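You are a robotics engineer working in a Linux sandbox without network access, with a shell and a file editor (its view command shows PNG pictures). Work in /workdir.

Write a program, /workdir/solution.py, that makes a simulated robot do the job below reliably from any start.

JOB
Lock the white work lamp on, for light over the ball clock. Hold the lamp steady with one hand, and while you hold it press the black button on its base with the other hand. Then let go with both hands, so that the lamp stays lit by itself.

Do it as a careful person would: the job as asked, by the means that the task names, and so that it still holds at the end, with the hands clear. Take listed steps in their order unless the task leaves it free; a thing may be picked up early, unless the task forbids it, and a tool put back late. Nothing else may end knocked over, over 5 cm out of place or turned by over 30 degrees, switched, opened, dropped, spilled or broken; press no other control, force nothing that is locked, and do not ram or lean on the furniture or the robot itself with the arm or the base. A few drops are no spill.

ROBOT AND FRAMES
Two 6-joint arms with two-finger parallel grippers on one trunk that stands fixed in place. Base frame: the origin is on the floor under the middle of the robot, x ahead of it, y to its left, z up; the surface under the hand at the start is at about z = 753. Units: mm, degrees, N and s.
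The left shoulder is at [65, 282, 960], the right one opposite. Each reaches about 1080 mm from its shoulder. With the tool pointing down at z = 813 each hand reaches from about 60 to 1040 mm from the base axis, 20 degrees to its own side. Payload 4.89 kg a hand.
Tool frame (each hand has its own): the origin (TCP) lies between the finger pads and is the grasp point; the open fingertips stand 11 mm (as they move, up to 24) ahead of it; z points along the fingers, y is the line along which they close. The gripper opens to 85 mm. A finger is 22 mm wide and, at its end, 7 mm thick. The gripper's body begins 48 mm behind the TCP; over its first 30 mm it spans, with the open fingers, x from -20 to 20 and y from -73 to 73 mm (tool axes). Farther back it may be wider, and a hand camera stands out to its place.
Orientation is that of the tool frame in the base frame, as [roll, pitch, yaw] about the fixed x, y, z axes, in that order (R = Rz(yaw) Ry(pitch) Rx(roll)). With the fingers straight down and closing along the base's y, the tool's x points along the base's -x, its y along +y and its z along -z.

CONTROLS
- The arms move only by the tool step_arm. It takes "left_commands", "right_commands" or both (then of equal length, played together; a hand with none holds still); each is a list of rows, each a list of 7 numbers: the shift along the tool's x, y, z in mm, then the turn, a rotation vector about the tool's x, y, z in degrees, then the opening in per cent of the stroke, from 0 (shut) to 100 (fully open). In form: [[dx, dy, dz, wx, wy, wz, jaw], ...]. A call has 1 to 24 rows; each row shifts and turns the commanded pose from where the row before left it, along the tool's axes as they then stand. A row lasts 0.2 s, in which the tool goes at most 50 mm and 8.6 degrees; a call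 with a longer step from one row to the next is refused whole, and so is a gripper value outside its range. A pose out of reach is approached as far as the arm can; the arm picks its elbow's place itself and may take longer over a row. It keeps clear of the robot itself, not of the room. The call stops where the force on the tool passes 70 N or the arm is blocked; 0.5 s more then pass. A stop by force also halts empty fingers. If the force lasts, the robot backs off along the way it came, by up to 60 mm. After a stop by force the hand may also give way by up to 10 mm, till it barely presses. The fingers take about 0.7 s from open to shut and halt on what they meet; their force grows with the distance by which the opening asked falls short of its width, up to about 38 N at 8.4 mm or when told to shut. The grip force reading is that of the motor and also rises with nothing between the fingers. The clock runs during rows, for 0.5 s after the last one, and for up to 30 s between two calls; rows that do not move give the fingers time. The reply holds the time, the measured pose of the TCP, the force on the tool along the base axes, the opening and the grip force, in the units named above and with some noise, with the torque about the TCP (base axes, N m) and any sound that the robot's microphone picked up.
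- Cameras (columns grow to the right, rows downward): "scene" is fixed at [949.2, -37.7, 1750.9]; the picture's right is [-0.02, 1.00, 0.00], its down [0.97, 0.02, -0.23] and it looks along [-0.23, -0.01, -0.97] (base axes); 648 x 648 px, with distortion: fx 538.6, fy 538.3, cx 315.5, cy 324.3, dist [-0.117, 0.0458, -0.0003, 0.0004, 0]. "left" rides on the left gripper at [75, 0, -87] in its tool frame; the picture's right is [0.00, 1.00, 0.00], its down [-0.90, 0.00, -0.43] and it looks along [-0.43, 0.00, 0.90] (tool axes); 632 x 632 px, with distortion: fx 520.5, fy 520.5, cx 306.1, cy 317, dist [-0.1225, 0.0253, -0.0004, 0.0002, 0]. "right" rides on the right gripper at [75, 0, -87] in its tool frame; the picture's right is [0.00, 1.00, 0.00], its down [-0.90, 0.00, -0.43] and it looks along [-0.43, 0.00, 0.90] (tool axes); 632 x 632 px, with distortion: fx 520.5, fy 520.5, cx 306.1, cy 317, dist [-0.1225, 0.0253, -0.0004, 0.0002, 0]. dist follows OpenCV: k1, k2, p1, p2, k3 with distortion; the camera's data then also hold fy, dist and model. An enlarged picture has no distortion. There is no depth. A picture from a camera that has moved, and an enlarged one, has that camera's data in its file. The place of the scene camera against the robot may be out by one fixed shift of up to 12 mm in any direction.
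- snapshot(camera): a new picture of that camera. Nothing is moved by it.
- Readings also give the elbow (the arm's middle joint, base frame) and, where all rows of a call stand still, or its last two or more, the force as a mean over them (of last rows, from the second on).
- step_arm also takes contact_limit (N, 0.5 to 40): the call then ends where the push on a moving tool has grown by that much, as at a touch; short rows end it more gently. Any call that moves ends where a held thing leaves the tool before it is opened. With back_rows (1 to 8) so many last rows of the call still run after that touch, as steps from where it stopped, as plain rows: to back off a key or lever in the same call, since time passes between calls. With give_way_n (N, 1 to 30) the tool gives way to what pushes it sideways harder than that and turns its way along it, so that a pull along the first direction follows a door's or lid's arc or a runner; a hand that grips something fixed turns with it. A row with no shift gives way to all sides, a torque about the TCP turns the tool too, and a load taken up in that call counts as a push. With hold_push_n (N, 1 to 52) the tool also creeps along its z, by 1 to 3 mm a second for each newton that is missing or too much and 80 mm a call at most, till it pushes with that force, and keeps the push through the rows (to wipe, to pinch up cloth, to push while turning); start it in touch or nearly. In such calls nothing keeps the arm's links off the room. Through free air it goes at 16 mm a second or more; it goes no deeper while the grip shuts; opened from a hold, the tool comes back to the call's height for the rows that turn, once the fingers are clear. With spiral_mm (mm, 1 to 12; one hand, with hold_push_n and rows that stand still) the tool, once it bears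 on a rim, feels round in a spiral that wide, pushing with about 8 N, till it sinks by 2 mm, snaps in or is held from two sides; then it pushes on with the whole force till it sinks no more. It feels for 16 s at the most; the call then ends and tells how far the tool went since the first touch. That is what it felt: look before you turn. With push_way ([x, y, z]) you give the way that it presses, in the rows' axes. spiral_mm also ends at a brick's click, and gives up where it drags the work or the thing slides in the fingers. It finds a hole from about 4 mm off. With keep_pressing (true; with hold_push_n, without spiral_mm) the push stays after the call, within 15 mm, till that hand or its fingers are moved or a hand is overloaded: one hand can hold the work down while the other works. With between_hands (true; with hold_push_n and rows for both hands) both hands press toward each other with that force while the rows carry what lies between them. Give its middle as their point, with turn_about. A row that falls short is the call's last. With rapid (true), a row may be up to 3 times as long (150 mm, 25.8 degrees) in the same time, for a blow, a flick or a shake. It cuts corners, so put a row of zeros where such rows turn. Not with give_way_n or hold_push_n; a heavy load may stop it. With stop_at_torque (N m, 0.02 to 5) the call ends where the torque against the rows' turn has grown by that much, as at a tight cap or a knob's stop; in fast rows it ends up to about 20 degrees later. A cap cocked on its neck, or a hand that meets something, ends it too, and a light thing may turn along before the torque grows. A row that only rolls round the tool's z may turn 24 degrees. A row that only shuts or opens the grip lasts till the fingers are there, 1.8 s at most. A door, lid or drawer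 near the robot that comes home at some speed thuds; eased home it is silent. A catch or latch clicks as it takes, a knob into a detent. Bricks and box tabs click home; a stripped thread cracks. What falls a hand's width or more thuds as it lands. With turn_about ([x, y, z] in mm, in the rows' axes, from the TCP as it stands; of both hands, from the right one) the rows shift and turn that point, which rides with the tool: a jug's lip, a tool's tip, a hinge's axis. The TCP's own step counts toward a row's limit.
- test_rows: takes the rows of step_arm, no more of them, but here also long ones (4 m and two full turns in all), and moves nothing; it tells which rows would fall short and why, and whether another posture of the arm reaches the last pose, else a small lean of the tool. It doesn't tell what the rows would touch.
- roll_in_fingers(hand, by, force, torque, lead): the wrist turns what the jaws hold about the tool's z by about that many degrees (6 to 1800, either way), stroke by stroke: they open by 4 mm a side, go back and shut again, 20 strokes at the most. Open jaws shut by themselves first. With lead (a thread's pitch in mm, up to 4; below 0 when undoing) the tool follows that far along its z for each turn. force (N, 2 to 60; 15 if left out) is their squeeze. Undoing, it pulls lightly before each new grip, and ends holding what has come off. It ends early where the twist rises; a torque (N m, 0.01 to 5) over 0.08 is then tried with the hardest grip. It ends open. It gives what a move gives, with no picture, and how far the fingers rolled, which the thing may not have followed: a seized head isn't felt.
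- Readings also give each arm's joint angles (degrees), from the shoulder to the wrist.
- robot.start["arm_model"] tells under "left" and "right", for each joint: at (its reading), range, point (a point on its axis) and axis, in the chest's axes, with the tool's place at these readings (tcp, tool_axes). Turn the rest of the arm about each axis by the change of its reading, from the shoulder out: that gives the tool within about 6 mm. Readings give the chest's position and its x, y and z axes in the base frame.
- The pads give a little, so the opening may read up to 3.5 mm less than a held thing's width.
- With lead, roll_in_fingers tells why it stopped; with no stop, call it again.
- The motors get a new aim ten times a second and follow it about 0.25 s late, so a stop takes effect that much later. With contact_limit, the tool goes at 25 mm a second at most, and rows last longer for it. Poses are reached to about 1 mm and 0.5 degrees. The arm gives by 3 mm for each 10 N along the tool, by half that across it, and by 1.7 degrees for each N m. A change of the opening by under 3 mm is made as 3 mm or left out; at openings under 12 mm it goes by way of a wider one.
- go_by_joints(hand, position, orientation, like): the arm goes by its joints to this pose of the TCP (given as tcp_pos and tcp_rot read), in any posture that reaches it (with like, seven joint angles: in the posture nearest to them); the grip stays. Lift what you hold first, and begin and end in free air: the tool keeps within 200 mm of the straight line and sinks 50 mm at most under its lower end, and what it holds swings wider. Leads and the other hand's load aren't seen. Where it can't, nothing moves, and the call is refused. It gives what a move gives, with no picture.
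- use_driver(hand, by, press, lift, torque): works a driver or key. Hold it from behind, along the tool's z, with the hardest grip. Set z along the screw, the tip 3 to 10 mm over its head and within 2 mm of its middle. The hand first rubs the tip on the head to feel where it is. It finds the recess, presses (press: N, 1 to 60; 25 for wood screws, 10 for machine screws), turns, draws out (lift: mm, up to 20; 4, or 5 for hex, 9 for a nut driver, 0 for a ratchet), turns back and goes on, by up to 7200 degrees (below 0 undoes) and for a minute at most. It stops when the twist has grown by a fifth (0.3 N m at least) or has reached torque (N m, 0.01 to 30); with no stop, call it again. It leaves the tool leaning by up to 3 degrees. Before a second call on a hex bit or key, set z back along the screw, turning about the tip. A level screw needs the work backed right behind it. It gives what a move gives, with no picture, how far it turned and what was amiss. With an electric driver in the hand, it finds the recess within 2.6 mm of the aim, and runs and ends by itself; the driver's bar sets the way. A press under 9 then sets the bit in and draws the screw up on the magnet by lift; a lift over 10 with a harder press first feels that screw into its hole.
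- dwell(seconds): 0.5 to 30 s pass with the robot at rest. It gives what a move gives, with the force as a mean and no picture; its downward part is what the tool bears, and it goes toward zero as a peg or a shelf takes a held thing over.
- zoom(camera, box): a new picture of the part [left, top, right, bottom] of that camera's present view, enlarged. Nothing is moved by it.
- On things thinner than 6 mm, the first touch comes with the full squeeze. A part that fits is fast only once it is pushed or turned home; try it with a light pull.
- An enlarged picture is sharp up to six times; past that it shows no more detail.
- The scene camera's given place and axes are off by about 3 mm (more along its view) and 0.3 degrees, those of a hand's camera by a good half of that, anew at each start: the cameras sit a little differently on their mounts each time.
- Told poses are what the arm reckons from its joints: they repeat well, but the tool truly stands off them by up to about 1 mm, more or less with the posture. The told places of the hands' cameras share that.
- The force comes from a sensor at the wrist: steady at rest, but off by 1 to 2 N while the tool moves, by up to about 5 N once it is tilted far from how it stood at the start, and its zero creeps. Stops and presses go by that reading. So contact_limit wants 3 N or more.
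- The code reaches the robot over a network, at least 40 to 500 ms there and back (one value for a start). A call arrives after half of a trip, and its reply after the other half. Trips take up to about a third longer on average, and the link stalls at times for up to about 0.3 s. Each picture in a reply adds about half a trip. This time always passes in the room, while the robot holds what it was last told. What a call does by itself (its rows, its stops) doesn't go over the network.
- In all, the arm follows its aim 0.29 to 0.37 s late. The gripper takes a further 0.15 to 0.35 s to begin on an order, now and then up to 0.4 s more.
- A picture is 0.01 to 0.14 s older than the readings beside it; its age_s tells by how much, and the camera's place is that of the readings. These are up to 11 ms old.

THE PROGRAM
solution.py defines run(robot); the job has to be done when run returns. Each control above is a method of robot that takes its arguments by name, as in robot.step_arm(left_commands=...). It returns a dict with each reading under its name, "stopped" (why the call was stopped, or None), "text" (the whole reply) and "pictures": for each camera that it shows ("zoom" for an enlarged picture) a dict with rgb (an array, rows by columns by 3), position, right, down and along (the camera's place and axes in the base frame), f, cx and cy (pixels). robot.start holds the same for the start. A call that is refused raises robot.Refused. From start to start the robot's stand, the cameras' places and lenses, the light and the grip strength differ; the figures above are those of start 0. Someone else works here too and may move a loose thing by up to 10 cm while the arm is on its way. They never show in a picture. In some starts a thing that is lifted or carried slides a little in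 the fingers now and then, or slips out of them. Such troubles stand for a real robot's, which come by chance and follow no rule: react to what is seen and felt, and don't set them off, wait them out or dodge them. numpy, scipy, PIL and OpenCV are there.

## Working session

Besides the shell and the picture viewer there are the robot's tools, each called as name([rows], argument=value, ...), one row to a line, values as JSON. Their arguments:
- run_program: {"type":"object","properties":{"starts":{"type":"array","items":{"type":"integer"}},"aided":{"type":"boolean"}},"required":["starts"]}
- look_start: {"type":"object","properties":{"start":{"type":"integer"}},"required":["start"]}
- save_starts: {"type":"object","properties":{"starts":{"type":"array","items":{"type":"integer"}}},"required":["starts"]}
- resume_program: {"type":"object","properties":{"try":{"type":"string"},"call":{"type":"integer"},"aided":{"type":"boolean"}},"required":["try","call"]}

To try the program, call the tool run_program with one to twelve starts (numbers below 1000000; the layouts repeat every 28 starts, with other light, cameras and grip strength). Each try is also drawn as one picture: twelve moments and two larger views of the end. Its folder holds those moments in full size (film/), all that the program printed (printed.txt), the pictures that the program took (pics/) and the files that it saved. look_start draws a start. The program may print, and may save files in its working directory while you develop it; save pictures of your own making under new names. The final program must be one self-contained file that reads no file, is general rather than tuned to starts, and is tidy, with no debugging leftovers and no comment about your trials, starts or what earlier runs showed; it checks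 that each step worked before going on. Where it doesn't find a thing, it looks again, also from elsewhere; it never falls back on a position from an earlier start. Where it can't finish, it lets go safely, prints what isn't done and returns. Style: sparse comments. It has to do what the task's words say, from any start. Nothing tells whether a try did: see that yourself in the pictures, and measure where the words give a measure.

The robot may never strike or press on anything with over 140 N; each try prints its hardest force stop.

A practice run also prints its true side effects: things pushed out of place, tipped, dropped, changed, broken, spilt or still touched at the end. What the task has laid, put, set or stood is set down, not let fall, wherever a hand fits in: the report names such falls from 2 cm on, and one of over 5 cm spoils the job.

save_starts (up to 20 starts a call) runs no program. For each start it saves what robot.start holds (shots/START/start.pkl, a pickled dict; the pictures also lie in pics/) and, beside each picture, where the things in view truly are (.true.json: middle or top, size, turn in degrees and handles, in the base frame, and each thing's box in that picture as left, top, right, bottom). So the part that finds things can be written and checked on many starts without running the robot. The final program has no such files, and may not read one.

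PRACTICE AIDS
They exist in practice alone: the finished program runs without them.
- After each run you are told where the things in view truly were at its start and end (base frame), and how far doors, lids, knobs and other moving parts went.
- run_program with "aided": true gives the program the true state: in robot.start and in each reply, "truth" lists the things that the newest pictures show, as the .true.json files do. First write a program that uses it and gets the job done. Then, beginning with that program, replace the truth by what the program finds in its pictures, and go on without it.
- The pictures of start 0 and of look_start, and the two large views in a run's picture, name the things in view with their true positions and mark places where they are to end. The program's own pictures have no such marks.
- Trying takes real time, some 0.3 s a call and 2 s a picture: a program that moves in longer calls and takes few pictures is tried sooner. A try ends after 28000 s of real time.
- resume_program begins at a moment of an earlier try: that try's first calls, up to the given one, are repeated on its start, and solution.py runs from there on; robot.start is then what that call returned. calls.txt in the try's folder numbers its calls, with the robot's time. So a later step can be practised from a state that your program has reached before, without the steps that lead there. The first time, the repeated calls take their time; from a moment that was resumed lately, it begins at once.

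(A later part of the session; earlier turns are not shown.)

run_program(starts=[5417,23008,77731,140263,218950,333337,402114,518876,640529,731002,865443,999871])

```text
start 5417: the program ran to its end; ended at 80 s after 43 calls; force stops 0; side effects: none; picture: runs/016_start5417/film.png
truly, at the start (base frame, mm): work lamp middle [920.0, 9.0, 955.0], turned -90.0 degrees; work lamp button middle [973.0, -27.0, 790.0], slid to -0.0 (shut 0.0, open 2.0); soldering station switch middle [750.0, -411.0, 818.0], turned to -9.0 degrees (shut -9.0, open 9.0); soldering iron middle [740.0, -265.0, 787.0], turned 0.0 degrees; soldering iron cord middle [639.0, -386.0, 760.0]; temperature dial middle [748.0, -395.0, 779.0], turned to -70.0 degrees (shut -70.0, open 70.0); soldering station middle [815.0, -375.0, 797.0], turned -90.0 degrees; iron rest middle [750.0, -265.0, 775.0], turned -90.0 degrees; charger's sprung contact middle [765.0, -452.0, 784.0], slid to -0.0 (shut 0.0, open 3.0); green carrier board middle [645.0, -155.0, 757.0], turned -86.0 degrees; brass wool pot middle [765.0, -185.0, 763.0], turned -90.0 degrees; cell charger middle [790.0, -475.0, 770.0], turned -90.0 degrees; bare copper lead middle [705.0, -130.0, 754.0], turned -70.0 degrees; soldering station plug middle [968.0, -364.0, 841.0], turned -90.0 degrees; clock mains adapter middle [963.0, -232.0, 841.0], turned -90.0 degrees; soldering station cord middle [922.0, -378.0, 771.0]
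truly, at the end (base frame, mm): work lamp middle [920.0, 9.0, 955.0], turned -90.0 degrees; work lamp button middle [974.0, -27.0, 790.0], slid to -0.0 (shut 0.0, open 2.0); soldering station switch middle [750.0, -411.0, 818.0], turned to -9.0 degrees (shut -9.0, open 9.0); soldering iron middle [740.0, -265.0, 787.0], turned 0.0 degrees; soldering iron cord middle [639.0, -386.0, 760.0]; temperature dial middle [748.0, -395.0, 779.0], turned to -70.0 degrees (shut -70.0, open 70.0); soldering station middle [815.0, -375.0, 797.0], turned -90.0 degrees; charger's sprung contact middle [765.0, -452.0, 784.0], slid to -0.0 (shut 0.0, open 3.0); iron rest middle [750.0, -265.0, 775.0], turned -90.0 degrees; green carrier board middle [645.0, -155.0, 757.0], turned -86.0 degrees; brass wool pot middle [765.0, -185.0, 763.0], turned -90.0 degrees; cell charger middle [790.0, -475.0, 770.0], turned -90.0 degrees; bare copper lead middle [705.0, -130.0, 754.0], turned -70.0 degrees; soldering station plug middle [968.0, -364.0, 841.0], turned -90.0 degrees; clock mains adapter middle [963.0, -232.0, 841.0], turned -90.0 degrees; soldering station cord middle [922.0, -378.0, 771.0]
truly, parts that move: work lamp button slides from 0 (shut) to 2 (open) mm: -0 at the start, -0 to 2 on the way, -0 at the end; soldering station switch turns from -9 (shut) to 9 (open) degrees: -9 at the start, -9 to -9 on the way, -9 at the end; temperature dial turns from -70 (shut) to 70 (open) degrees: -70 at the start, -70 to -70 on the way, -70 at the end; charger's sprung contact slides from 0 (shut) to 3 (open) mm: -0 at the start, -0 to -0 on the way, -0 at the end; hour button slides from 0 (shut) to 1 (open) mm: -0 at the start, -0 to -0 on the way, -0 at the end; minute button slides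 from 0 (shut) to 1 (open) mm: -0 at the start, -0 to -0 on the way, -0 at the end; clock socket switch turns from -9 (shut) to 9 (open) degrees: 9 at the start, 9 to 9 on the way, 9 at the end
The lamp stays lit by itself.
Both hands are clear.

start 23008: the program ran to its end; ended at 86 s after 39 calls; force stops 0; side effects: none; picture: runs/016_start23008/film.png
truly, at the start (base frame, mm): work lamp middle [920.0, 9.0, 955.0], turned -90.0 degrees; work lamp button middle [973.0, -27.0, 790.0], slid to -0.0 (shut 0.0, open 2.0); soldering iron middle [740.0, -265.0, 787.0], turned 0.0 degrees; soldering iron cord middle [639.0, -386.0, 760.0]; soldering station switch middle [750.0, -411.0, 818.0], turned to -9.0 degrees (shut -9.0, open 9.0); green carrier board middle [645.0, -155.0, 757.0], turned -86.0 degrees; temperature dial middle [748.0, -395.0, 779.0], turned to -70.0 degrees (shut -70.0, open 70.0); iron rest middle [750.0, -265.0, 775.0], turned -90.0 degrees; soldering station middle [815.0, -375.0, 797.0], turned -90.0 degrees; brass wool pot middle [765.0, -185.0, 763.0], turned -90.0 degrees; bare copper lead middle [705.0, -130.0, 754.0], turned -70.0 degrees; cell charger middle [790.0, -475.0, 770.0], turned -90.0 degrees; white jumper wire middle [805.0, 187.0, 756.0]; blue jumper wire middle [802.0, 191.0, 753.0]; yellow jumper wire middle [801.0, 194.0, 749.0]; teal jumper wire middle [814.0, 197.0, 755.0]
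truly, at the end (base frame, mm): work lamp middle [920.0, 9.0, 955.0], turned -90.0 degrees; work lamp button middle [973.0, -27.0, 790.0], slid to -0.0 (shut 0.0, open 2.0); soldering iron middle [740.0, -265.0, 787.0], turned 0.0 degrees; soldering iron cord middle [639.0, -386.0, 760.0]; soldering station switch middle [750.0, -411.0, 818.0], turned to -9.0 degrees (shut -9.0, open 9.0); green carrier board middle [645.0, -155.0, 757.0], turned -86.0 degrees; temperature dial middle [748.0, -395.0, 779.0], turned to -70.0 degrees (shut -70.0, open 70.0); iron rest middle [750.0, -265.0, 775.0], turned -90.0 degrees; soldering station middle [815.0, -375.0, 797.0], turned -90.0 degrees; brass wool pot middle [765.0, -185.0, 763.0], turned -90.0 degrees; bare copper lead middle [705.0, -130.0, 754.0], turned -70.0 degrees; cell charger middle [790.0, -475.0, 770.0], turned -90.0 degrees; white jumper wire middle [805.0, 187.0, 756.0]; blue jumper wire middle [802.0, 191.0, 753.0]; yellow jumper wire middle [801.0, 194.0, 749.0]; teal jumper wire middle [814.0, 197.0, 755.0]
truly, parts that move: work lamp button slides from 0 (shut) to 2 (open) mm: -0 at the start, -0 to 2 on the way, -0 at the end; soldering station switch turns from -9 (shut) to 9 (open) degrees: -9 at the start, -9 to -9 on the way, -9 at the end; temperature dial turns from -70 (shut) to 70 (open) degrees: -70 at the start, -70 to -70 on the way, -70 at the end; hour button slides from 0 (shut) to 1 (open) mm: -0 at the start, -0 to -0 on the way, -0 at the end; minute button slides from 0 (shut) to 1 (open) mm: -0 at the start, -0 to -0 on the way, -0 at the end
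The lamp stays lit by itself.
Both hands are clear.

start 77731: the program ran to its end; ended at 88 s after 40 calls; force stops 0; side effects: none; picture: runs/016_start77731/film.png
truly, at the start (base frame, mm): work lamp middle [820.0, 9.0, 955.0], turned -90.0 degrees; work lamp button middle [873.0, -27.0, 790.0], slid to -0.0 (shut 0.0, open 2.0); ping pong ball middle [720.0, 400.0, 751.0], turned -80.0 degrees; ping pong ball middle [765.0, 258.0, 755.0], turned -104.0 degrees; light module from the foam block middle [720.0, 400.0, 732.0], turned -80.0 degrees; white jumper wire middle [796.0, 234.0, 776.0]; blue dish middle [615.0, 400.0, 731.0], turned -90.0 degrees; purple jumper wire middle [797.0, 231.0, 775.0]; orange jumper wire middle [799.0, 234.0, 773.0]; black foam block middle [720.0, 400.0, 724.0], turned -80.0 degrees; teal jumper wire middle [714.0, 197.0, 755.0]; green jumper wire middle [798.0, 223.0, 772.0]; white jumper wire middle [705.0, 187.0, 756.0]; blue jumper wire middle [702.0, 191.0, 753.0]; yellow jumper wire middle [701.0, 194.0, 749.0]; ping pong ball middle [753.0, 208.0, 755.0], turned -104.0 degrees
truly, at the end (base frame, mm): work lamp middle [821.0, 9.0, 955.0], turned -90.0 degrees; work lamp button middle [874.0, -27.0, 790.0], slid to -0.0 (shut 0.0, open 2.0); ping pong ball middle [720.0, 400.0, 751.0], turned -80.0 degrees; ping pong ball middle [765.0, 258.0, 755.0], turned -104.0 degrees; white jumper wire middle [796.0, 234.0, 776.0]; blue dish middle [615.0, 400.0, 731.0], turned -90.0 degrees; purple jumper wire middle [797.0, 231.0, 775.0]; orange jumper wire middle [799.0, 234.0, 773.0]; black foam block middle [720.0, 400.0, 724.0], turned -80.0 degrees; teal jumper wire middle [714.0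, 197.0, 755.0]; green jumper wire middle [798.0, 223.0, 772.0]; white jumper wire middle [705.0, 187.0, 756.0]; blue jumper wire middle [702.0, 191.0, 753.0]; yellow jumper wire middle [701.0, 194.0, 749.0]; ping pong ball middle [753.0, 208.0, 755.0], turned -104.0 degrees; teal jumper wire middle [778.0, 135.0, 802.0]
truly, parts that move: work lamp button slides from 0 (shut) to 2 (open) mm: -0 at the start, -0 to 2 on the way, -0 at the end; hour button slides from 0 (shut) to 1 (open) mm: -0 at the start, -0 to -0 on the way, -0 at the end; minute button slides from 0 (shut) to 1 (open) mm: -0 at the start, -0 to -0 on the way, -0 at the end
The lamp stays lit by itself.
Both hands are clear.

start 140263: the program ran to its end; ended at 87 s after 38 calls; force stops 0; side effects: none; picture: runs/016_start140263/film.png
truly, at the start (base frame, mm): work lamp middle [870.0, 9.0, 955.0], turned -90.0 degrees; work lamp button middle [923.0, -27.0, 790.0], slid to -0.0 (shut 0.0, open 2.0); soldering iron middle [690.0, -265.0, 787.0], turned 0.0 degrees; soldering station switch middle [700.0, -411.0, 818.0], turned to -9.0 degrees (shut -9.0, open 9.0); soldering station middle [765.0, -375.0, 797.0], turned -90.0 degrees; iron rest middle [700.0, -265.0, 775.0], turned -90.0 degrees; temperature dial middle [698.0, -395.0, 779.0], turned to -70.0 degrees (shut -70.0, open 70.0); brass wool pot middle [715.0, -185.0, 763.0], turned -90.0 degrees; soldering iron cord middle [589.0, -386.0, 760.0]; green carrier board middle [595.0, -155.0, 757.0], turned -86.0 degrees; clock mains adapter middle [913.0, -232.0, 841.0], turned -90.0 degrees; charger's sprung contact middle [715.0, -452.0, 784.0], slid to -0.0 (shut 0.0, open 3.0); bare copper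 lead middle [655.0, -130.0, 754.0], turned -70.0 degrees; clock socket switch middle [925.0, -298.0, 842.0], turned to 9.0 degrees (shut -9.0, open 9.0); soldering station plug middle [918.0, -364.0, 841.0], turned -90.0 degrees; work lamp plug middle [918.0, -133.0, 841.0], turned -90.0 degrees
truly, at the end (base frame, mm): work lamp middle [870.0, 9.0, 955.0], turned -90.0 degrees; work lamp button middle [924.0, -27.0, 790.0], slid to -0.0 (shut 0.0, open 2.0); soldering iron middle [690.0, -265.0, 787.0], turned 0.0 degrees; soldering station switch middle [700.0, -411.0, 818.0], turned to -9.0 degrees (shut -9.0, open 9.0); soldering station middle [765.0, -375.0, 797.0], turned -90.0 degrees; iron rest middle [700.0, -265.0, 775.0], turned -90.0 degrees; temperature dial middle [698.0, -395.0, 779.0], turned to -70.0 degrees (shut -70.0, open 70.0); brass wool pot middle [715.0, -185.0, 763.0], turned -90.0 degrees; soldering iron cord middle [589.0, -386.0, 760.0]; green carrier board middle [595.0, -155.0, 757.0], turned -86.0 degrees; clock mains adapter middle [913.0, -232.0, 841.0], turned -90.0 degrees; charger's sprung contact middle [715.0, -452.0, 784.0], slid to -0.0 (shut 0.0, open 3.0); bare copper lead middle [655.0, -130.0, 754.0], turned -70.0 degrees; clock socket switch middle [925.0, -298.0, 842.0], turned to 9.0 degrees (shut -9.0, open 9.0); soldering station plug middle [918.0, -364.0, 841.0], turned -90.0 degrees; work lamp plug middle [918.0, -133.0, 841.0], turned -90.0 degrees
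truly, parts that move: work lamp button slides from 0 (shut) to 2 (open) mm: -0 at the start, -0 to 2 on the way, -0 at the end; soldering station switch turns from -9 (shut) to 9 (open) degrees: -9 at the start, -9 to -9 on the way, -9 at the end; temperature dial turns from -70 (shut) to 70 (open) degrees: -70 at the start, -70 to -70 on the way, -70 at the end; charger's sprung contact slides from 0 (shut) to 3 (open) mm: -0 at the start, -0 to -0 on the way, -0 at the end; clock socket switch turns from -9 (shut) to 9 (open) degrees: 9 at the start, 9 to 9 on the way, 9 at the end; hour button slides from 0 (shut) to 1 (open) mm: -0 at the start, -0 to -0 on the way, -0 at the end; minute button slides from 0 (shut) to 1 (open) mm: -0 at the start, -0 to -0 on the way, -0 at the end
The lamp stays lit by itself.
Both hands are clear.

start 218950: the program ran to its end; ended at 85 s after 41 calls; force stops 0; side effects: none; picture: runs/016_start218950/film.png
truly, at the start (base frame, mm): work lamp middle [920.0, 9.0, 955.0], turned -90.0 degrees; work lamp button middle [973.0, -27.0, 790.0], slid to -0.0 (shut 0.0, open 2.0); white jumper wire middle [805.0, 187.0, 756.0]; blue jumper wire middle [802.0, 191.0, 753.0]; yellow jumper wire middle [801.0, 194.0, 749.0]; teal jumper wire middle [814.0, 197.0, 755.0]; blue dish middle [715.0, 400.0, 731.0], turned -90.0 degrees; green carrier board middle [645.0, -155.0, 757.0], turned -86.0 degrees; yellow jumper wire middle [871.0, 125.0, 803.0]; ping pong ball middle [853.0, 208.0, 755.0], turned -104.0 degrees; teal jumper wire middle [878.0, 135.0, 802.0]; white jumper wire middle [872.0, 132.0, 797.0]; ping pong ball middle [842.0, 161.0, 755.0], turned -104.0 degrees; ping pong ball middle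 [865.0, 258.0, 755.0], turned -104.0 degrees; soldering iron middle [740.0, -265.0, 787.0], turned 0.0 degrees; tester contact slider middle [597.0, 478.0, 745.0], slid to -0.0 (shut 0.0, open 12.0)
truly, at the end (base frame, mm): work lamp middle [920.0, 9.0, 955.0], turned -90.0 degrees; work lamp button middle [973.0, -27.0, 790.0], slid to -0.0 (shut 0.0, open 2.0); white jumper wire middle [805.0, 187.0, 756.0]; blue jumper wire middle [802.0, 191.0, 753.0]; yellow jumper wire middle [801.0, 194.0, 749.0]; teal jumper wire middle [814.0, 197.0, 755.0]; blue dish middle [715.0, 400.0, 731.0], turned -90.0 degrees; green carrier board middle [645.0, -155.0, 757.0], turned -86.0 degrees; yellow jumper wire middle [871.0, 125.0, 803.0]; ping pong ball middle [853.0, 208.0, 755.0], turned -104.0 degrees; teal jumper wire middle [878.0, 135.0, 802.0]; white jumper wire middle [872.0, 132.0, 797.0]; ping pong ball middle [842.0, 161.0, 755.0], turned -104.0 degrees; soldering iron middle [740.0, -265.0, 787.0], turned 0.0 degrees; ping pong ball middle [865.0, 258.0, 755.0], turned -104.0 degrees; white front data wire hour plug middle [824.0, 162.0, 740.0], turned -104.0 degrees
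truly, parts that move: work lamp button slides from 0 (shut) to 2 (open) mm: -0 at the start, -0 to 2 on the way, -0 at the end; tester contact slider slides from 0 (shut) to 12 (open) mm: -0 at the start, -0 to -0 on the way, -0 at the end; hour button slides from 0 (shut) to 1 (open) mm: -0 at the start, -0 to -0 on the way, -0 at the end; minute button slides from 0 (shut) to 1 (open) mm: -0 at the start, -0 to -0 on the way, -0 at the end; clock socket switch turns from -9 (shut) to 9 (open) degrees: 9 at the start, 9 to 9 on the way, 9 at the end
The lamp stays lit by itself.
Both hands are clear.

start 333337: the program ran to its end; ended at 94 s after 38 calls; force stops 0; side effects: none; picture: runs/016_start333337/film.png
truly, at the start (base frame, mm): work lamp middle [870.0, 9.0, 955.0], turned -90.0 degrees; work lamp button middle [923.0, -27.0, 790.0], slid to -0.0 (shut 0.0, open 2.0); soldering station switch middle [700.0, -411.0, 818.0], turned to -9.0 degrees (shut -9.0, open 9.0); soldering station middle [765.0, -375.0, 797.0], turned -90.0 degrees; temperature dial middle [698.0, -395.0, 779.0], turned to -70.0 degrees (shut -70.0, open 70.0); soldering iron middle [690.0, -265.0, 787.0], turned 0.0 degrees; charger's sprung contact middle [715.0, -452.0, 784.0], slid to -0.0 (shut 0.0, open 3.0); iron rest middle [700.0, -265.0, 775.0], turned -90.0 degrees; soldering station plug middle [918.0, -364.0, 841.0], turned -90.0 degrees; soldering iron cord middle [589.0, -386.0, 760.0]; cell charger middle [740.0, -475.0, 770.0], turned -90.0 degrees; clock socket switch middle [925.0, -298.0, 842.0], turned to 9.0 degrees (shut -9.0, open 9.0); clock mains adapter middle [913.0, -232.0, 841.0], turned -90.0 degrees; charger plug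 middle [918.0, -468.0, 841.0], turned -90.0 degrees; brass wool pot middle [715.0, -185.0, 763.0], turned -90.0 degrees; soldering station cord middle [872.0, -378.0, 771.0]
truly, at the end (base frame, mm): work lamp middle [870.0, 9.0, 955.0], turned -90.0 degrees; work lamp button middle [923.0, -27.0, 790.0], slid to -0.0 (shut 0.0, open 2.0); soldering station switch middle [700.0, -411.0, 818.0], turned to -9.0 degrees (shut -9.0, open 9.0); soldering station middle [765.0, -375.0, 797.0], turned -90.0 degrees; temperature dial middle [698.0, -395.0, 779.0], turned to -70.0 degrees (shut -70.0, open 70.0); soldering iron middle [690.0, -265.0, 787.0], turned 0.0 degrees; charger's sprung contact middle [715.0, -452.0, 784.0], slid to -0.0 (shut 0.0, open 3.0); iron rest middle [700.0, -265.0, 775.0], turned -90.0 degrees; soldering station plug middle [918.0, -364.0, 841.0], turned -90.0 degrees; soldering iron cord middle [589.0, -386.0, 760.0]; cell charger middle [740.0, -475.0, 770.0], turned -90.0 degrees; clock socket switch middle [925.0, -298.0, 842.0], turned to 9.0 degrees (shut -9.0, open 9.0); clock mains adapter middle [913.0, -232.0, 841.0], turned -90.0 degrees; charger plug middle [918.0, -468.0, 841.0], turned -90.0 degrees; brass wool pot middle [715.0, -185.0, 763.0], turned -90.0 degrees; soldering station cord middle [872.0, -378.0, 771.0]
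truly, parts that move: work lamp button slides from 0 (shut) to 2 (open) mm: -0 at the start, -0 to 2 on the way, -0 at the end; soldering station switch turns from -9 (shut) to 9 (open) degrees: -9 at the start, -9 to -9 on the way, -9 at the end; temperature dial turns from -70 (shut) to 70 (open) degrees: -70 at the start, -70 to -70 on the way, -70 at the end; charger's sprung contact slides from 0 (shut) to 3 (open) mm: -0 at the start, -0 to -0 on the way, -0 at the end; clock socket switch turns from -9 (shut) to 9 (open) degrees: 9 at the start, 9 to 9 on the way, 9 at the end; hour button slides from 0 (shut) to 1 (open) mm: -0 at the start, -0 to -0 on the way, -0 at the end; minute button slides from 0 (shut) to 1 (open) mm: -0 at the start, -0 to -0 on the way, -0 at the end; top right parts cabinet drawer slides from 0 (shut) to 125 (open) mm: 0 at the start, 0 to 0 on the way, 0 at the end
The lamp stays lit by itself.
Both hands are clear.

start 402114: the program ran to its end; ended at 98 s after 42 calls; force stops 0; side effects: none; picture: runs/016_start402114/film.png
truly, at the start (base frame, mm): work lamp middle [820.0, 9.0, 955.0], turned -90.0 degrees; work lamp button middle [873.0, -27.0, 790.0], slid to -0.0 (shut 0.0, open 2.0); soldering iron middle [640.0, -265.0, 787.0], turned 0.0 degrees; soldering station switch middle [650.0, -411.0, 818.0], turned to -9.0 degrees (shut -9.0, open 9.0); soldering station middle [715.0, -375.0, 797.0], turned -90.0 degrees; white jumper wire middle [705.0, 187.0, 756.0]; blue jumper wire middle [702.0, 191.0, 753.0]; iron rest middle [650.0, -265.0, 775.0], turned -90.0 degrees; yellow jumper wire middle [701.0, 194.0, 749.0]; clock mains adapter middle [863.0, -232.0, 841.0], turned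 -90.0 degrees; teal jumper wire middle [714.0, 197.0, 755.0]; brass wool pot middle [665.0, -185.0, 763.0], turned -90.0 degrees; yellow jumper wire middle [771.0, 125.0, 803.0]; teal jumper wire middle [778.0, 135.0, 802.0]; yellow data wire controller plug middle [761.0, 71.0, 803.0], turned -158.0 degrees; white jumper wire middle [772.0, 132.0, 797.0]
truly, at the end (base frame, mm): work lamp middle [820.0, 9.0, 955.0], turned -90.0 degrees; work lamp button middle [873.0, -27.0, 790.0], slid to -0.0 (shut 0.0, open 2.0); soldering iron middle [640.0, -265.0, 787.0], turned 0.0 degrees; soldering station switch middle [650.0, -411.0, 818.0], turned to -9.0 degrees (shut -9.0, open 9.0); soldering station middle [715.0, -375.0, 797.0], turned -90.0 degrees; white jumper wire middle [705.0, 187.0, 756.0]; blue jumper wire middle [702.0, 191.0, 753.0]; iron rest middle [650.0, -265.0, 775.0], turned -90.0 degrees; yellow jumper wire middle [701.0, 194.0, 749.0]; clock mains adapter middle [863.0, -232.0, 841.0], turned -90.0 degrees; teal jumper wire middle [714.0, 197.0, 755.0]; brass wool pot middle [665.0, -185.0, 763.0], turned -90.0 degrees; temperature dial middle [648.0, -395.0, 779.0], turned to -70.0 degrees (shut -70.0, open 70.0); clock socket switch middle [875.0, -298.0, 842.0], turned to 9.0 degrees (shut -9.0, open 9.0); barrel power plug middle [764.0, 34.0, 801.0], turned -158.0 degrees; soldering station plug middle [868.0, -364.0, 841.0], turned -90.0 degrees
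truly, parts that move: work lamp button slides from 0 (shut) to 2 (open) mm: -0 at the start, -0 to 2 on the way, -0 at the end; soldering station switch turns from -9 (shut) to 9 (open) degrees: -9 at the start, -9 to -9 on the way, -9 at the end; hour button slides from 0 (shut) to 1 (open) mm: -0 at the start, -0 to -0 on the way, -0 at the end; minute button slides from 0 (shut) to 1 (open) mm: -0 at the start, -0 to -0 on the way, -0 at the end; clock socket switch turns from -9 (shut) to 9 (open) degrees: 9 at the start, 9 to 9 on the way, 9 at the end; temperature dial turns from -70 (shut) to 70 (open) degrees: -70 at the start, -70 to -70 on the way, -70 at the end
The lamp stays lit by itself.
Both hands are clear.

start 518876: the program ran to its end; ended at 94 s after 42 calls; force stops 0; side effects: none; picture: runs/016_start518876/film.png
truly, at the start (base frame, mm): work lamp middle [870.0, 9.0, 955.0], turned -90.0 degrees; work lamp button middle [923.0, -27.0, 790.0], slid to -0.0 (shut 0.0, open 2.0); soldering iron middle [690.0, -265.0, 787.0], turned 0.0 degrees; green carrier board middle [595.0, -155.0, 757.0], turned -86.0 degrees; soldering station switch middle [700.0, -411.0, 818.0], turned to -9.0 degrees (shut -9.0, open 9.0); soldering iron cord middle [589.0, -386.0, 760.0]; iron rest middle [700.0, -265.0, 775.0], turned -90.0 degrees; bare copper lead middle [655.0, -130.0, 754.0], turned -70.0 degrees; temperature dial middle [698.0, -395.0, 779.0], turned to -70.0 degrees (shut -70.0, open 70.0); brass wool pot middle [715.0, -185.0, 763.0], turned -90.0 degrees; soldering station middle [765.0, -375.0, 797.0], turned -90.0 degrees; charger's sprung contact middle [715.0, -452.0, 784.0], slid to -0.0 (shut 0.0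, open 3.0); sleeve offcut middle [672.0, -40.0, 757.0], turned -98.0 degrees; offcut tin middle [685.0, -45.0, 761.0], turned -84.0 degrees; sleeve offcut middle [685.0, -45.0, 757.0], turned -84.0 degrees; sleeve offcut middle [698.0, -50.0, 757.0], turned -70.0 degrees
truly, at the end (base frame, mm): work lamp middle [870.0, 9.0, 955.0], turned -90.0 degrees; work lamp button middle [923.0, -27.0, 790.0], slid to -0.0 (shut 0.0, open 2.0); soldering iron middle [690.0, -265.0, 787.0], turned 0.0 degrees; green carrier board middle [595.0, -155.0, 757.0], turned -86.0 degrees; soldering station switch middle [700.0, -411.0, 818.0], turned to -9.0 degrees (shut -9.0, open 9.0); soldering iron cord middle [589.0, -386.0, 760.0]; iron rest middle [700.0, -265.0, 775.0], turned -90.0 degrees; bare copper lead middle [655.0, -130.0, 754.0], turned -70.0 degrees; temperature dial middle [698.0, -395.0, 779.0], turned to -70.0 degrees (shut -70.0, open 70.0); brass wool pot middle [715.0, -185.0, 763.0], turned -90.0 degrees; soldering station middle [765.0, -375.0, 797.0], turned -90.0 degrees; charger's sprung contact middle [715.0, -452.0, 784.0], slid to -0.0 (shut 0.0, open 3.0); sleeve offcut middle [672.0, -40.0, 757.0], turned -98.0 degrees; offcut tin middle [685.0, -45.0, 761.0], turned -84.0 degrees; sleeve offcut middle [685.0, -45.0, 757.0], turned -84.0 degrees; sleeve offcut middle [698.0, -50.0, 757.0], turned -70.0 degrees
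truly, parts that move: work lamp button slides from 0 (shut) to 2 (open) mm: -0 at the start, -0 to 2 on the way, -0 at the end; soldering station switch turns from -9 (shut) to 9 (open) degrees: -9 at the start, -9 to -9 on the way, -9 at the end; temperature dial turns from -70 (shut) to 70 (open) degrees: -70 at the start, -70 to -70 on the way, -70 at the end; charger's sprung contact slides from 0 (shut) to 3 (open) mm: -0 at the start, -0 to -0 on the way, -0 at the end; hour button slides from 0 (shut) to 1 (open) mm: -0 at the start, -0 to -0 on the way, -0 at the end; minute button slides from 0 (shut) to 1 (open) mm: -0 at the start, -0 to -0 on the way, -0 at the end; clock socket switch turns from -9 (shut) to 9 (open) degrees: 9 at the start, 9 to 9 on the way, 9 at the end
The lamp stays lit by itself.
Both hands are clear.

start 640529: the program ran to its end; ended at 81 s after 41 calls; force stops 0; side effects: none; picture: runs/016_start640529/film.png
truly, at the start (base frame, mm): work lamp middle [920.0, 9.0, 955.0], turned -90.0 degrees; work lamp button middle [973.0, -27.0, 790.0], slid to -0.0 (shut 0.0, open 2.0); soldering station switch middle [750.0, -411.0, 818.0], turned to -9.0 degrees (shut -9.0, open 9.0); temperature dial middle [748.0, -395.0, 779.0], turned to -70.0 degrees (shut -70.0, open 70.0); soldering station middle [815.0, -375.0, 797.0], turned -90.0 degrees; soldering iron middle [740.0, -265.0, 787.0], turned 0.0 degrees; charger's sprung contact middle [765.0, -452.0, 784.0], slid to -0.0 (shut 0.0, open 3.0); soldering iron cord middle [639.0, -386.0, 760.0]; iron rest middle [750.0, -265.0, 775.0], turned -90.0 degrees; cell charger middle [790.0, -475.0, 770.0], turned -90.0 degrees; soldering station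 plug middle [968.0, -364.0, 841.0], turned -90.0 degrees; brass wool pot middle [765.0, -185.0, 763.0], turned -90.0 degrees; charger plug middle [968.0, -468.0, 841.0], turned -90.0 degrees; clock socket switch middle [975.0, -298.0, 842.0], turned to 9.0 degrees (shut -9.0, open 9.0); clock mains adapter middle [963.0, -232.0, 841.0], turned -90.0 degrees; soldering station cord middle [922.0, -378.0, 771.0]
truly, at the end (base frame, mm): work lamp middle [921.0, 9.0, 955.0], turned -90.0 degrees; work lamp button middle [974.0, -27.0, 790.0], slid to -0.0 (shut 0.0, open 2.0); soldering station switch middle [750.0, -411.0, 818.0], turned to -9.0 degrees (shut -9.0, open 9.0); temperature dial middle [748.0, -395.0, 779.0], turned to -70.0 degrees (shut -70.0, open 70.0); soldering station middle [815.0, -375.0, 797.0], turned -90.0 degrees; soldering iron middle [740.0, -265.0, 787.0], turned 0.0 degrees; charger's sprung contact middle [765.0, -452.0, 784.0], slid to -0.0 (shut 0.0, open 3.0); soldering iron cord middle [639.0, -386.0, 760.0]; iron rest middle [750.0, -265.0, 775.0], turned -90.0 degrees; cell charger middle [790.0, -475.0, 770.0], turned -90.0 degrees; soldering station plug middle [968.0, -364.0, 841.0], turned -90.0 degrees; brass wool pot middle [765.0, -185.0, 763.0], turned -90.0 degrees; charger plug middle [968.0, -468.0, 841.0], turned -90.0 degrees; clock socket switch middle [975.0, -298.0, 842.0], turned to 9.0 degrees (shut -9.0, open 9.0); clock mains adapter middle [963.0, -232.0, 841.0], turned -90.0 degrees; soldering station cord middle [922.0, -378.0, 771.0]
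truly, parts that move: work lamp button slides from 0 (shut) to 2 (open) mm: -0 at the start, -0 to 2 on the way, -0 at the end; soldering station switch turns from -9 (shut) to 9 (open) degrees: -9 at the start, -9 to -9 on the way, -9 at the end; temperature dial turns from -70 (shut) to 70 (open) degrees: -70 at the start, -70 to -70 on the way, -70 at the end; charger's sprung contact slides from 0 (shut) to 3 (open) mm: -0 at the start, -0 to -0 on the way, -0 at the end; clock socket switch turns from -9 (shut) to 9 (open) degrees: 9 at the start, 9 to 9 on the way, 9 at the end; hour button slides from 0 (shut) to 1 (open) mm: -0 at the start, -0 to -0 on the way, -0 at the end; minute button slides from 0 (shut) to 1 (open) mm: -0 at the start, -0 to -0 on the way, -0 at the end
The lamp stays lit by itself.
Both hands are clear.

start 731002: the program ran to its end; ended at 77 s after 37 calls; force stops 0; side effects: none; picture: runs/016_start731002/film.png
truly, at the start (base frame, mm): work lamp middle [820.0, 9.0, 955.0], turned -90.0 degrees; work lamp button middle [873.0, -27.0, 790.0], slid to -0.0 (shut 0.0, open 2.0); white jumper wire middle [705.0, 187.0, 756.0]; blue jumper wire middle [702.0, 191.0, 753.0]; yellow jumper wire middle [701.0, 194.0, 749.0]; yellow jumper wire middle [771.0, 125.0, 803.0]; teal jumper wire middle [714.0, 197.0, 755.0]; soldering iron middle [640.0, -265.0, 787.0], turned 0.0 degrees; teal jumper wire middle [778.0, 135.0, 802.0]; white jumper wire middle [772.0, 132.0, 797.0]; soldering station switch middle [650.0, -411.0, 818.0], turned to -9.0 degrees (shut -9.0, open 9.0); yellow data wire controller plug middle [761.0, 71.0, 803.0], turned -158.0 degrees; white latch wire controller plug middle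 [765.0, 73.0, 803.0], turned -158.0 degrees; blue jumper wire middle [784.0, 125.0, 799.0]; black jumper wire middle [758.0, 117.0, 775.0]; ping pong ball middle [742.0, 161.0, 755.0], turned -104.0 degrees
truly, at the end (base frame, mm): work lamp middle [820.0, 9.0, 955.0], turned -90.0 degrees; work lamp button middle [873.0, -27.0, 790.0], slid to -0.0 (shut 0.0, open 2.0); white jumper wire middle [705.0, 187.0, 756.0]; blue jumper wire middle [702.0, 191.0, 753.0]; yellow jumper wire middle [701.0, 194.0, 749.0]; yellow jumper wire middle [771.0, 125.0, 803.0]; teal jumper wire middle [714.0, 197.0, 755.0]; soldering iron middle [640.0, -265.0, 787.0], turned 0.0 degrees; teal jumper wire middle [778.0, 135.0, 802.0]; white jumper wire middle [772.0, 132.0, 797.0]; soldering station switch middle [650.0, -411.0, 818.0], turned to -9.0 degrees (shut -9.0, open 9.0); blue jumper wire middle [784.0, 125.0, 799.0]; black jumper wire middle [758.0, 117.0, 775.0]; red jumper wire middle [761.0, 126.0, 773.0]; ping pong ball middle [742.0, 161.0, 755.0], turned -104.0 degrees; black jumper wire middle [787.0, 99.0, 797.0]
truly, parts that move: work lamp button slides from 0 (shut) to 2 (open) mm: -0 at the start, -0 to 2 on the way, -0 at the end; soldering station switch turns from -9 (shut) to 9 (open) degrees: -9 at the start, -9 to -9 on the way, -9 at the end; hour button slides from 0 (shut) to 1 (open) mm: -0 at the start, -0 to -0 on the way, -0 at the end; minute button slides from 0 (shut) to 1 (open) mm: -0 at the start, -0 to -0 on the way, -0 at the end
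The lamp stays lit by itself.
Both hands are clear.

start 865443: the program ran to its end; ended at 81 s after 39 calls; force stops 0; side effects: none; picture: runs/016_start865443/film.png
truly, at the start (base frame, mm): work lamp middle [870.0, 9.0, 955.0], turned -90.0 degrees; work lamp button middle [923.0, -27.0, 790.0], slid to -0.0 (shut 0.0, open 2.0); soldering iron middle [690.0, -265.0, 787.0], turned 0.0 degrees; soldering station switch middle [700.0, -411.0, 818.0], turned to -9.0 degrees (shut -9.0, open 9.0); temperature dial middle [698.0, -395.0, 779.0], turned to -70.0 degrees (shut -70.0, open 70.0); soldering iron cord middle [589.0, -386.0, 760.0]; soldering station middle [765.0, -375.0, 797.0], turned -90.0 degrees; iron rest middle [700.0, -265.0, 775.0], turned -90.0 degrees; charger's sprung contact middle [715.0, -452.0, 784.0], slid to -0.0 (shut 0.0, open 3.0); green carrier board middle [595.0, -155.0, 757.0], turned -86.0 degrees; brass wool pot middle [715.0, -185.0, 763.0], turned -90.0 degrees; white jumper wire middle [755.0, 187.0, 756.0]; blue jumper wire middle [752.0, 191.0, 753.0]; teal jumper wire middle [764.0, 197.0, 755.0]; yellow jumper wire middle [751.0, 194.0, 749.0]; teal jumper wire middle [828.0, 135.0, 802.0]
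truly, at the end (base frame, mm): work lamp middle [870.0, 9.0, 955.0], turned -90.0 degrees; work lamp button middle [923.0, -27.0, 790.0], slid to -0.0 (shut 0.0, open 2.0); soldering iron middle [690.0, -265.0, 787.0], turned 0.0 degrees; soldering station switch middle [700.0, -411.0, 818.0], turned to -9.0 degrees (shut -9.0, open 9.0); soldering iron cord middle [589.0, -386.0, 760.0]; temperature dial middle [698.0, -395.0, 779.0], turned to -70.0 degrees (shut -70.0, open 70.0); soldering station middle [765.0, -375.0, 797.0], turned -90.0 degrees; iron rest middle [700.0, -265.0, 775.0], turned -90.0 degrees; charger's sprung contact middle [715.0, -452.0, 784.0], slid to -0.0 (shut 0.0, open 3.0); green carrier board middle [595.0, -155.0, 757.0], turned -86.0 degrees; brass wool pot middle [715.0, -185.0, 763.0], turned -90.0 degrees; white jumper wire middle [755.0, 187.0, 756.0]; blue jumper wire middle [752.0, 191.0, 753.0]; teal jumper wire middle [764.0, 197.0, 755.0]; yellow jumper wire middle [751.0, 194.0, 749.0]; teal jumper wire middle [828.0, 135.0, 802.0]
truly, parts that move: work lamp button slides from 0 (shut) to 2 (open) mm: -0 at the start, -0 to 2 on the way, -0 at the end; soldering station switch turns from -9 (shut) to 9 (open) degrees: -9 at the start, -9 to -9 on the way, -9 at the end; temperature dial turns from -70 (shut) to 70 (open) degrees: -70 at the start, -70 to -70 on the way, -70 at the end; charger's sprung contact slides from 0 (shut) to 3 (open) mm: -0 at the start, -0 to -0 on the way, -0 at the end; hour button slides from 0 (shut) to 1 (open) mm: -0 at the start, -0 to -0 on the way, -0 at the end; minute button slides from 0 (shut) to 1 (open) mm: -0 at the start, -0 to -0 on the way, -0 at the end; clock socket switch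 turns from -9 (shut) to 9 (open) degrees: 9 at the start, 9 to 9 on the way, 9 at the end
The lamp stays lit by itself.
Both hands are clear.

start 999871: the program ran to its end; ended at 96 s after 40 calls; force stops 0; side effects: none; picture: runs/016_start999871/film.png
truly, at the start (base frame, mm): work lamp middle [870.0, 9.0, 955.0], turned -90.0 degrees; work lamp button middle [923.0, -27.0, 790.0], slid to -0.0 (shut 0.0, open 2.0); soldering iron middle [690.0, -265.0, 787.0], turned 0.0 degrees; soldering station switch middle [700.0, -411.0, 818.0], turned to -9.0 degrees (shut -9.0, open 9.0); iron rest middle [700.0, -265.0, 775.0], turned -90.0 degrees; green carrier board middle [595.0, -155.0, 757.0], turned -86.0 degrees; temperature dial middle [698.0, -395.0, 779.0], turned to -70.0 degrees (shut -70.0, open 70.0); brass wool pot middle [715.0, -185.0, 763.0], turned -90.0 degrees; soldering iron cord middle [589.0, -386.0, 760.0]; soldering station middle [765.0, -375.0, 797.0], turned -90.0 degrees; bare copper lead middle [655.0, -130.0, 754.0], turned -70.0 degrees; charger's sprung contact middle [715.0, -452.0, 784.0], slid to -0.0 (shut 0.0, open 3.0); blue dish middle [665.0, 400.0, 731.0], turned -90.0 degrees; white jumper wire middle [755.0, 187.0, 756.0]; ping pong ball middle [770.0, 400.0, 751.0], turned -80.0 degrees; blue jumper wire middle [752.0, 191.0, 753.0]
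truly, at the end (base frame, mm): work lamp middle [870.0, 9.0, 955.0], turned -90.0 degrees; work lamp button middle [923.0, -27.0, 790.0], slid to -0.0 (shut 0.0, open 2.0); soldering iron middle [690.0, -265.0, 787.0], turned 0.0 degrees; soldering station switch middle [700.0, -411.0, 818.0], turned to -9.0 degrees (shut -9.0, open 9.0); iron rest middle [700.0, -265.0, 775.0], turned -90.0 degrees; green carrier board middle [595.0, -155.0, 757.0], turned -86.0 degrees; temperature dial middle [698.0, -395.0, 779.0], turned to -70.0 degrees (shut -70.0, open 70.0); brass wool pot middle [715.0, -185.0, 763.0], turned -90.0 degrees; soldering iron cord middle [589.0, -386.0, 760.0]; soldering station middle [765.0, -375.0, 797.0], turned -90.0 degrees; bare copper lead middle [655.0, -130.0, 754.0], turned -70.0 degrees; charger's sprung contact middle [715.0, -452.0, 784.0], slid to -0.0 (shut 0.0, open 3.0); blue dish middle [665.0, 400.0, 731.0], turned -90.0 degrees; ping pong ball middle [770.0, 400.0, 751.0], turned -80.0 degrees; white jumper wire middle [755.0, 187.0, 756.0]; blue jumper wire middle [752.0, 191.0, 753.0]
truly, parts that move: work lamp button slides from 0 (shut) to 2 (open) mm: -0 at the start, -0 to 2 on the way, -0 at the end; soldering station switch turns from -9 (shut) to 9 (open) degrees: -9 at the start, -9 to -9 on the way, -9 at the end; temperature dial turns from -70 (shut) to 70 (open) degrees: -70 at the start, -70 to -70 on the way, -70 at the end; charger's sprung contact slides from 0 (shut) to 3 (open) mm: -0 at the start, -0 to -0 on the way, -0 at the end; hour button slides from 0 (shut) to 1 (open) mm: -0 at the start, -0 to -0 on the way, -0 at the end; minute button slides from 0 (shut) to 1 (open) mm: -0 at the start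, -0 to -0 on the way, -0 at the end
The lamp stays lit by itself.
Both hands are clear.
```

```bash
cd /workdir && python verify.py 016 && python verify.py 015 && cmp solution.py runs/016_start999871/solution.py && cmp solution.py runs/011_start115/solution.py && echo "final file = the one tried" && cat runs/01[156]_start*/printed.txt | sort | uniq -c
```

```text
start140263 n 7 rough [-1. -1.] | button err [-2.7 -1.6  1.1] | light [69, 84, 83, 83, 89, 238, 219]
start218950 n 7 rough [ 1. -1.] | button err [-0.7 -2.   1.9] | light [71, 88, 88, 88, 100, 233, 250]
start23008 n 7 rough [-3. -3.] | button err [ 0.6  0.1 -0.3] | light [77, 90, 91, 87, 101, 254, 254]
start333337 n 7 rough [ 1. -3.] | button err [-2.  -3.3 -0.1] | light [73, 92, 85, 86, 107, 235, 241]
start402114 n 7 rough [-7.  5.] | button err [3.7 0.2 1.8] | light [79, 93, 87, 98, 96, 245, 254]
start518876 n 7 rough [-1.  3.] | button err [-5.4 -1.3  3.1] | light [100, 111, 108, 111, 115, 254, 254]
start5417 n 7 rough [ 3. -1.] | button err [-1.  -2.2  1.1] | light [80, 99, 96, 94, 110, 247, 245]
start640529 n 7 rough [ 1. -1.] | button err [ 2.6  0.3 -1.4] | light [79, 89, 88, 84, 93, 254, 254]
start731002 n 7 rough [-3. -7.] | button err [ 1.8 -0.8  0.6] | light [76, 98, 90, 90, 104, 252, 254]
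start77731 n 7 rough [-5. -1.] | button err [0.1 0.3 2.2] | light [79, 92, 88, 97, 114, 254, 254]
start865443 n 7 rough [7. 1.] | button err [-2.  -1.1  3.5] | light [58, 69, 70, 65, 74, 188, 187]
start999871 n 7 rough [ 1. -1.] | button err [ 0.3 -2.5  3.9] | light [103, 125, 116, 115, 120, 254, 254]
start1002 n 7 rough [-3. -1.] | button err [-4. -3.  2.] | light [76, 88, 86, 84, 101, 254, 254]
start1036 n 7 rough [-5.  1.] | button err [-1.9 -1.6  3.3] | light [78, 83, 88, 90, 110, 245, 239]
start1038 n 7 rough [7. 7.] | button err [-3.3 -1.5  1.2] | light [76, 90, 93, 89, 103, 247, 252]
start1039 n 7 rough [ -1. -13.] | button err [-2.  -2.1  0.4] | light [72, 80, 81, 74, 97, 222, 248]
start1042 n 7 rough [ 1. -1.] | button err [-2.  -1.6  1. ] | light [88, 105, 99, 96, 104, 233, 254]
start1052 n 7 rough [1. 7.] | button err [-0.5 -2.   1.4] | light [69, 85, 79, 82, 82, 231, 218]
final file = the one tried
     30 Both hands are clear.
     30 The lamp stays lit by itself.
```

View /workdir/v/ends_016.png

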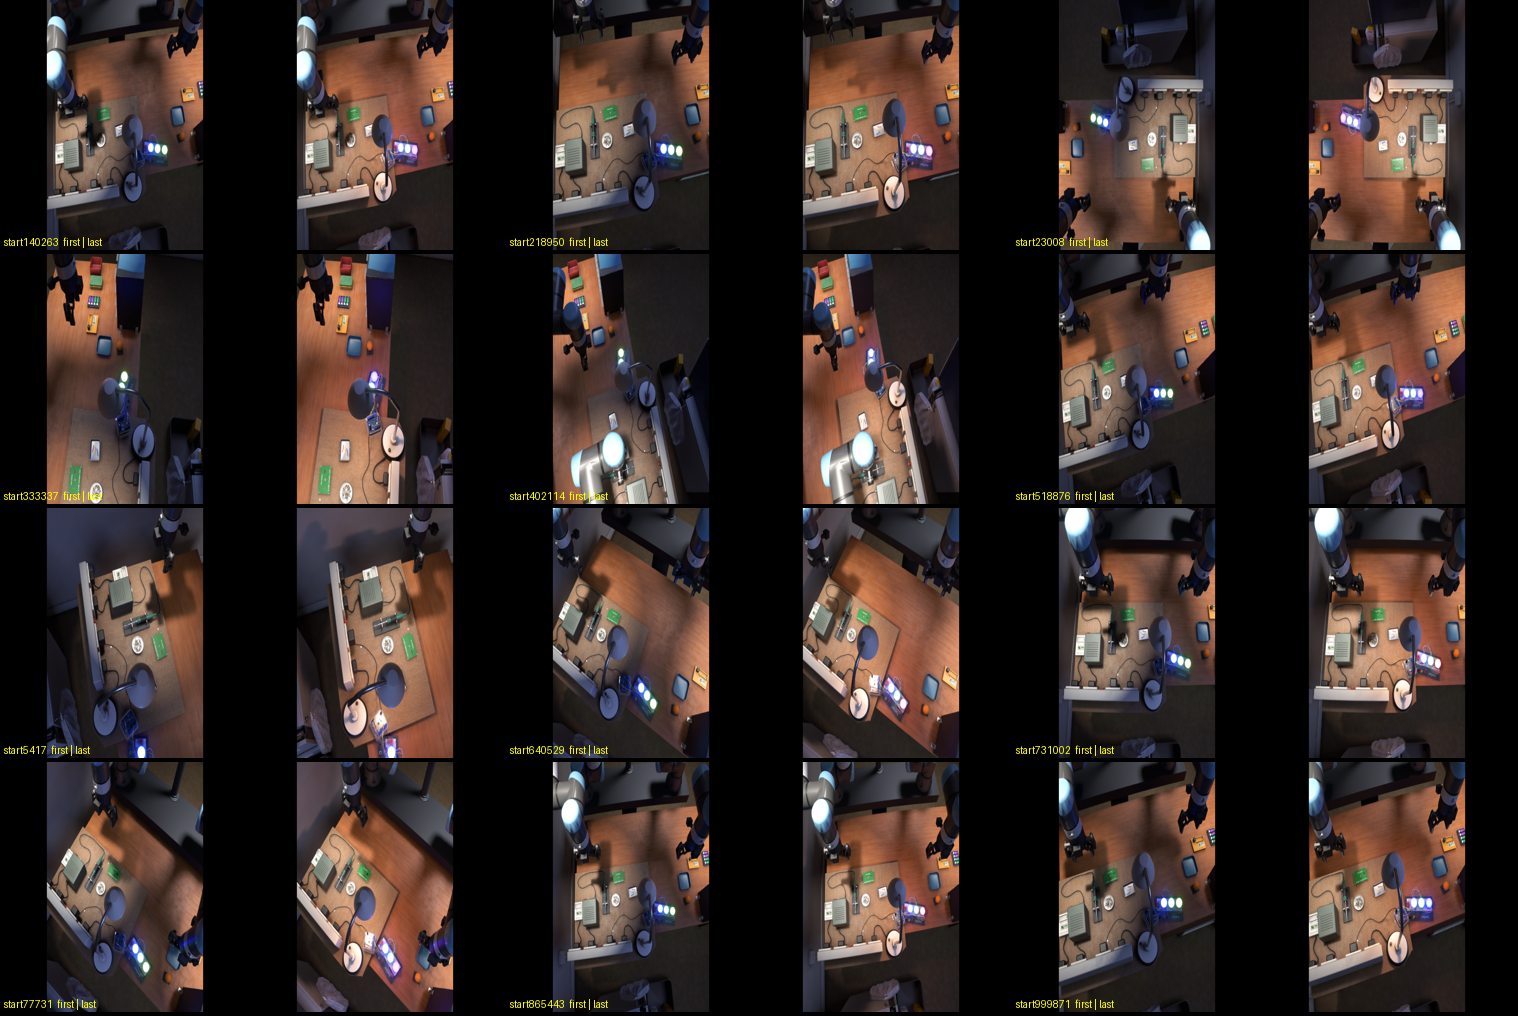

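View /workdir/v/ends_015.png

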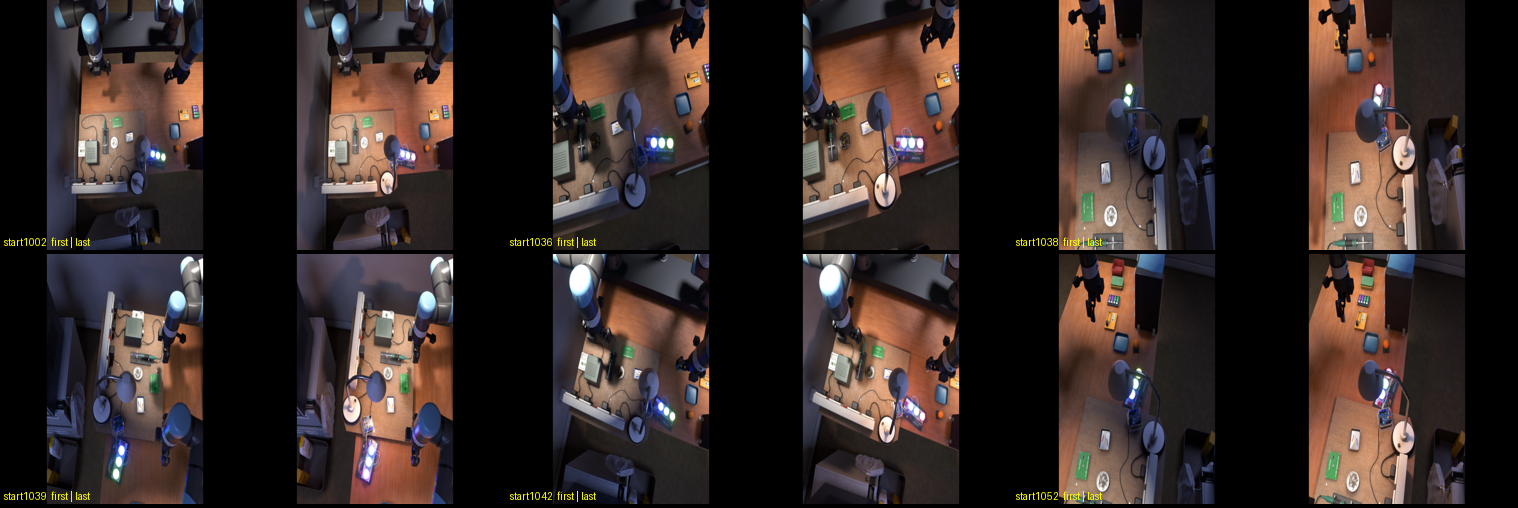

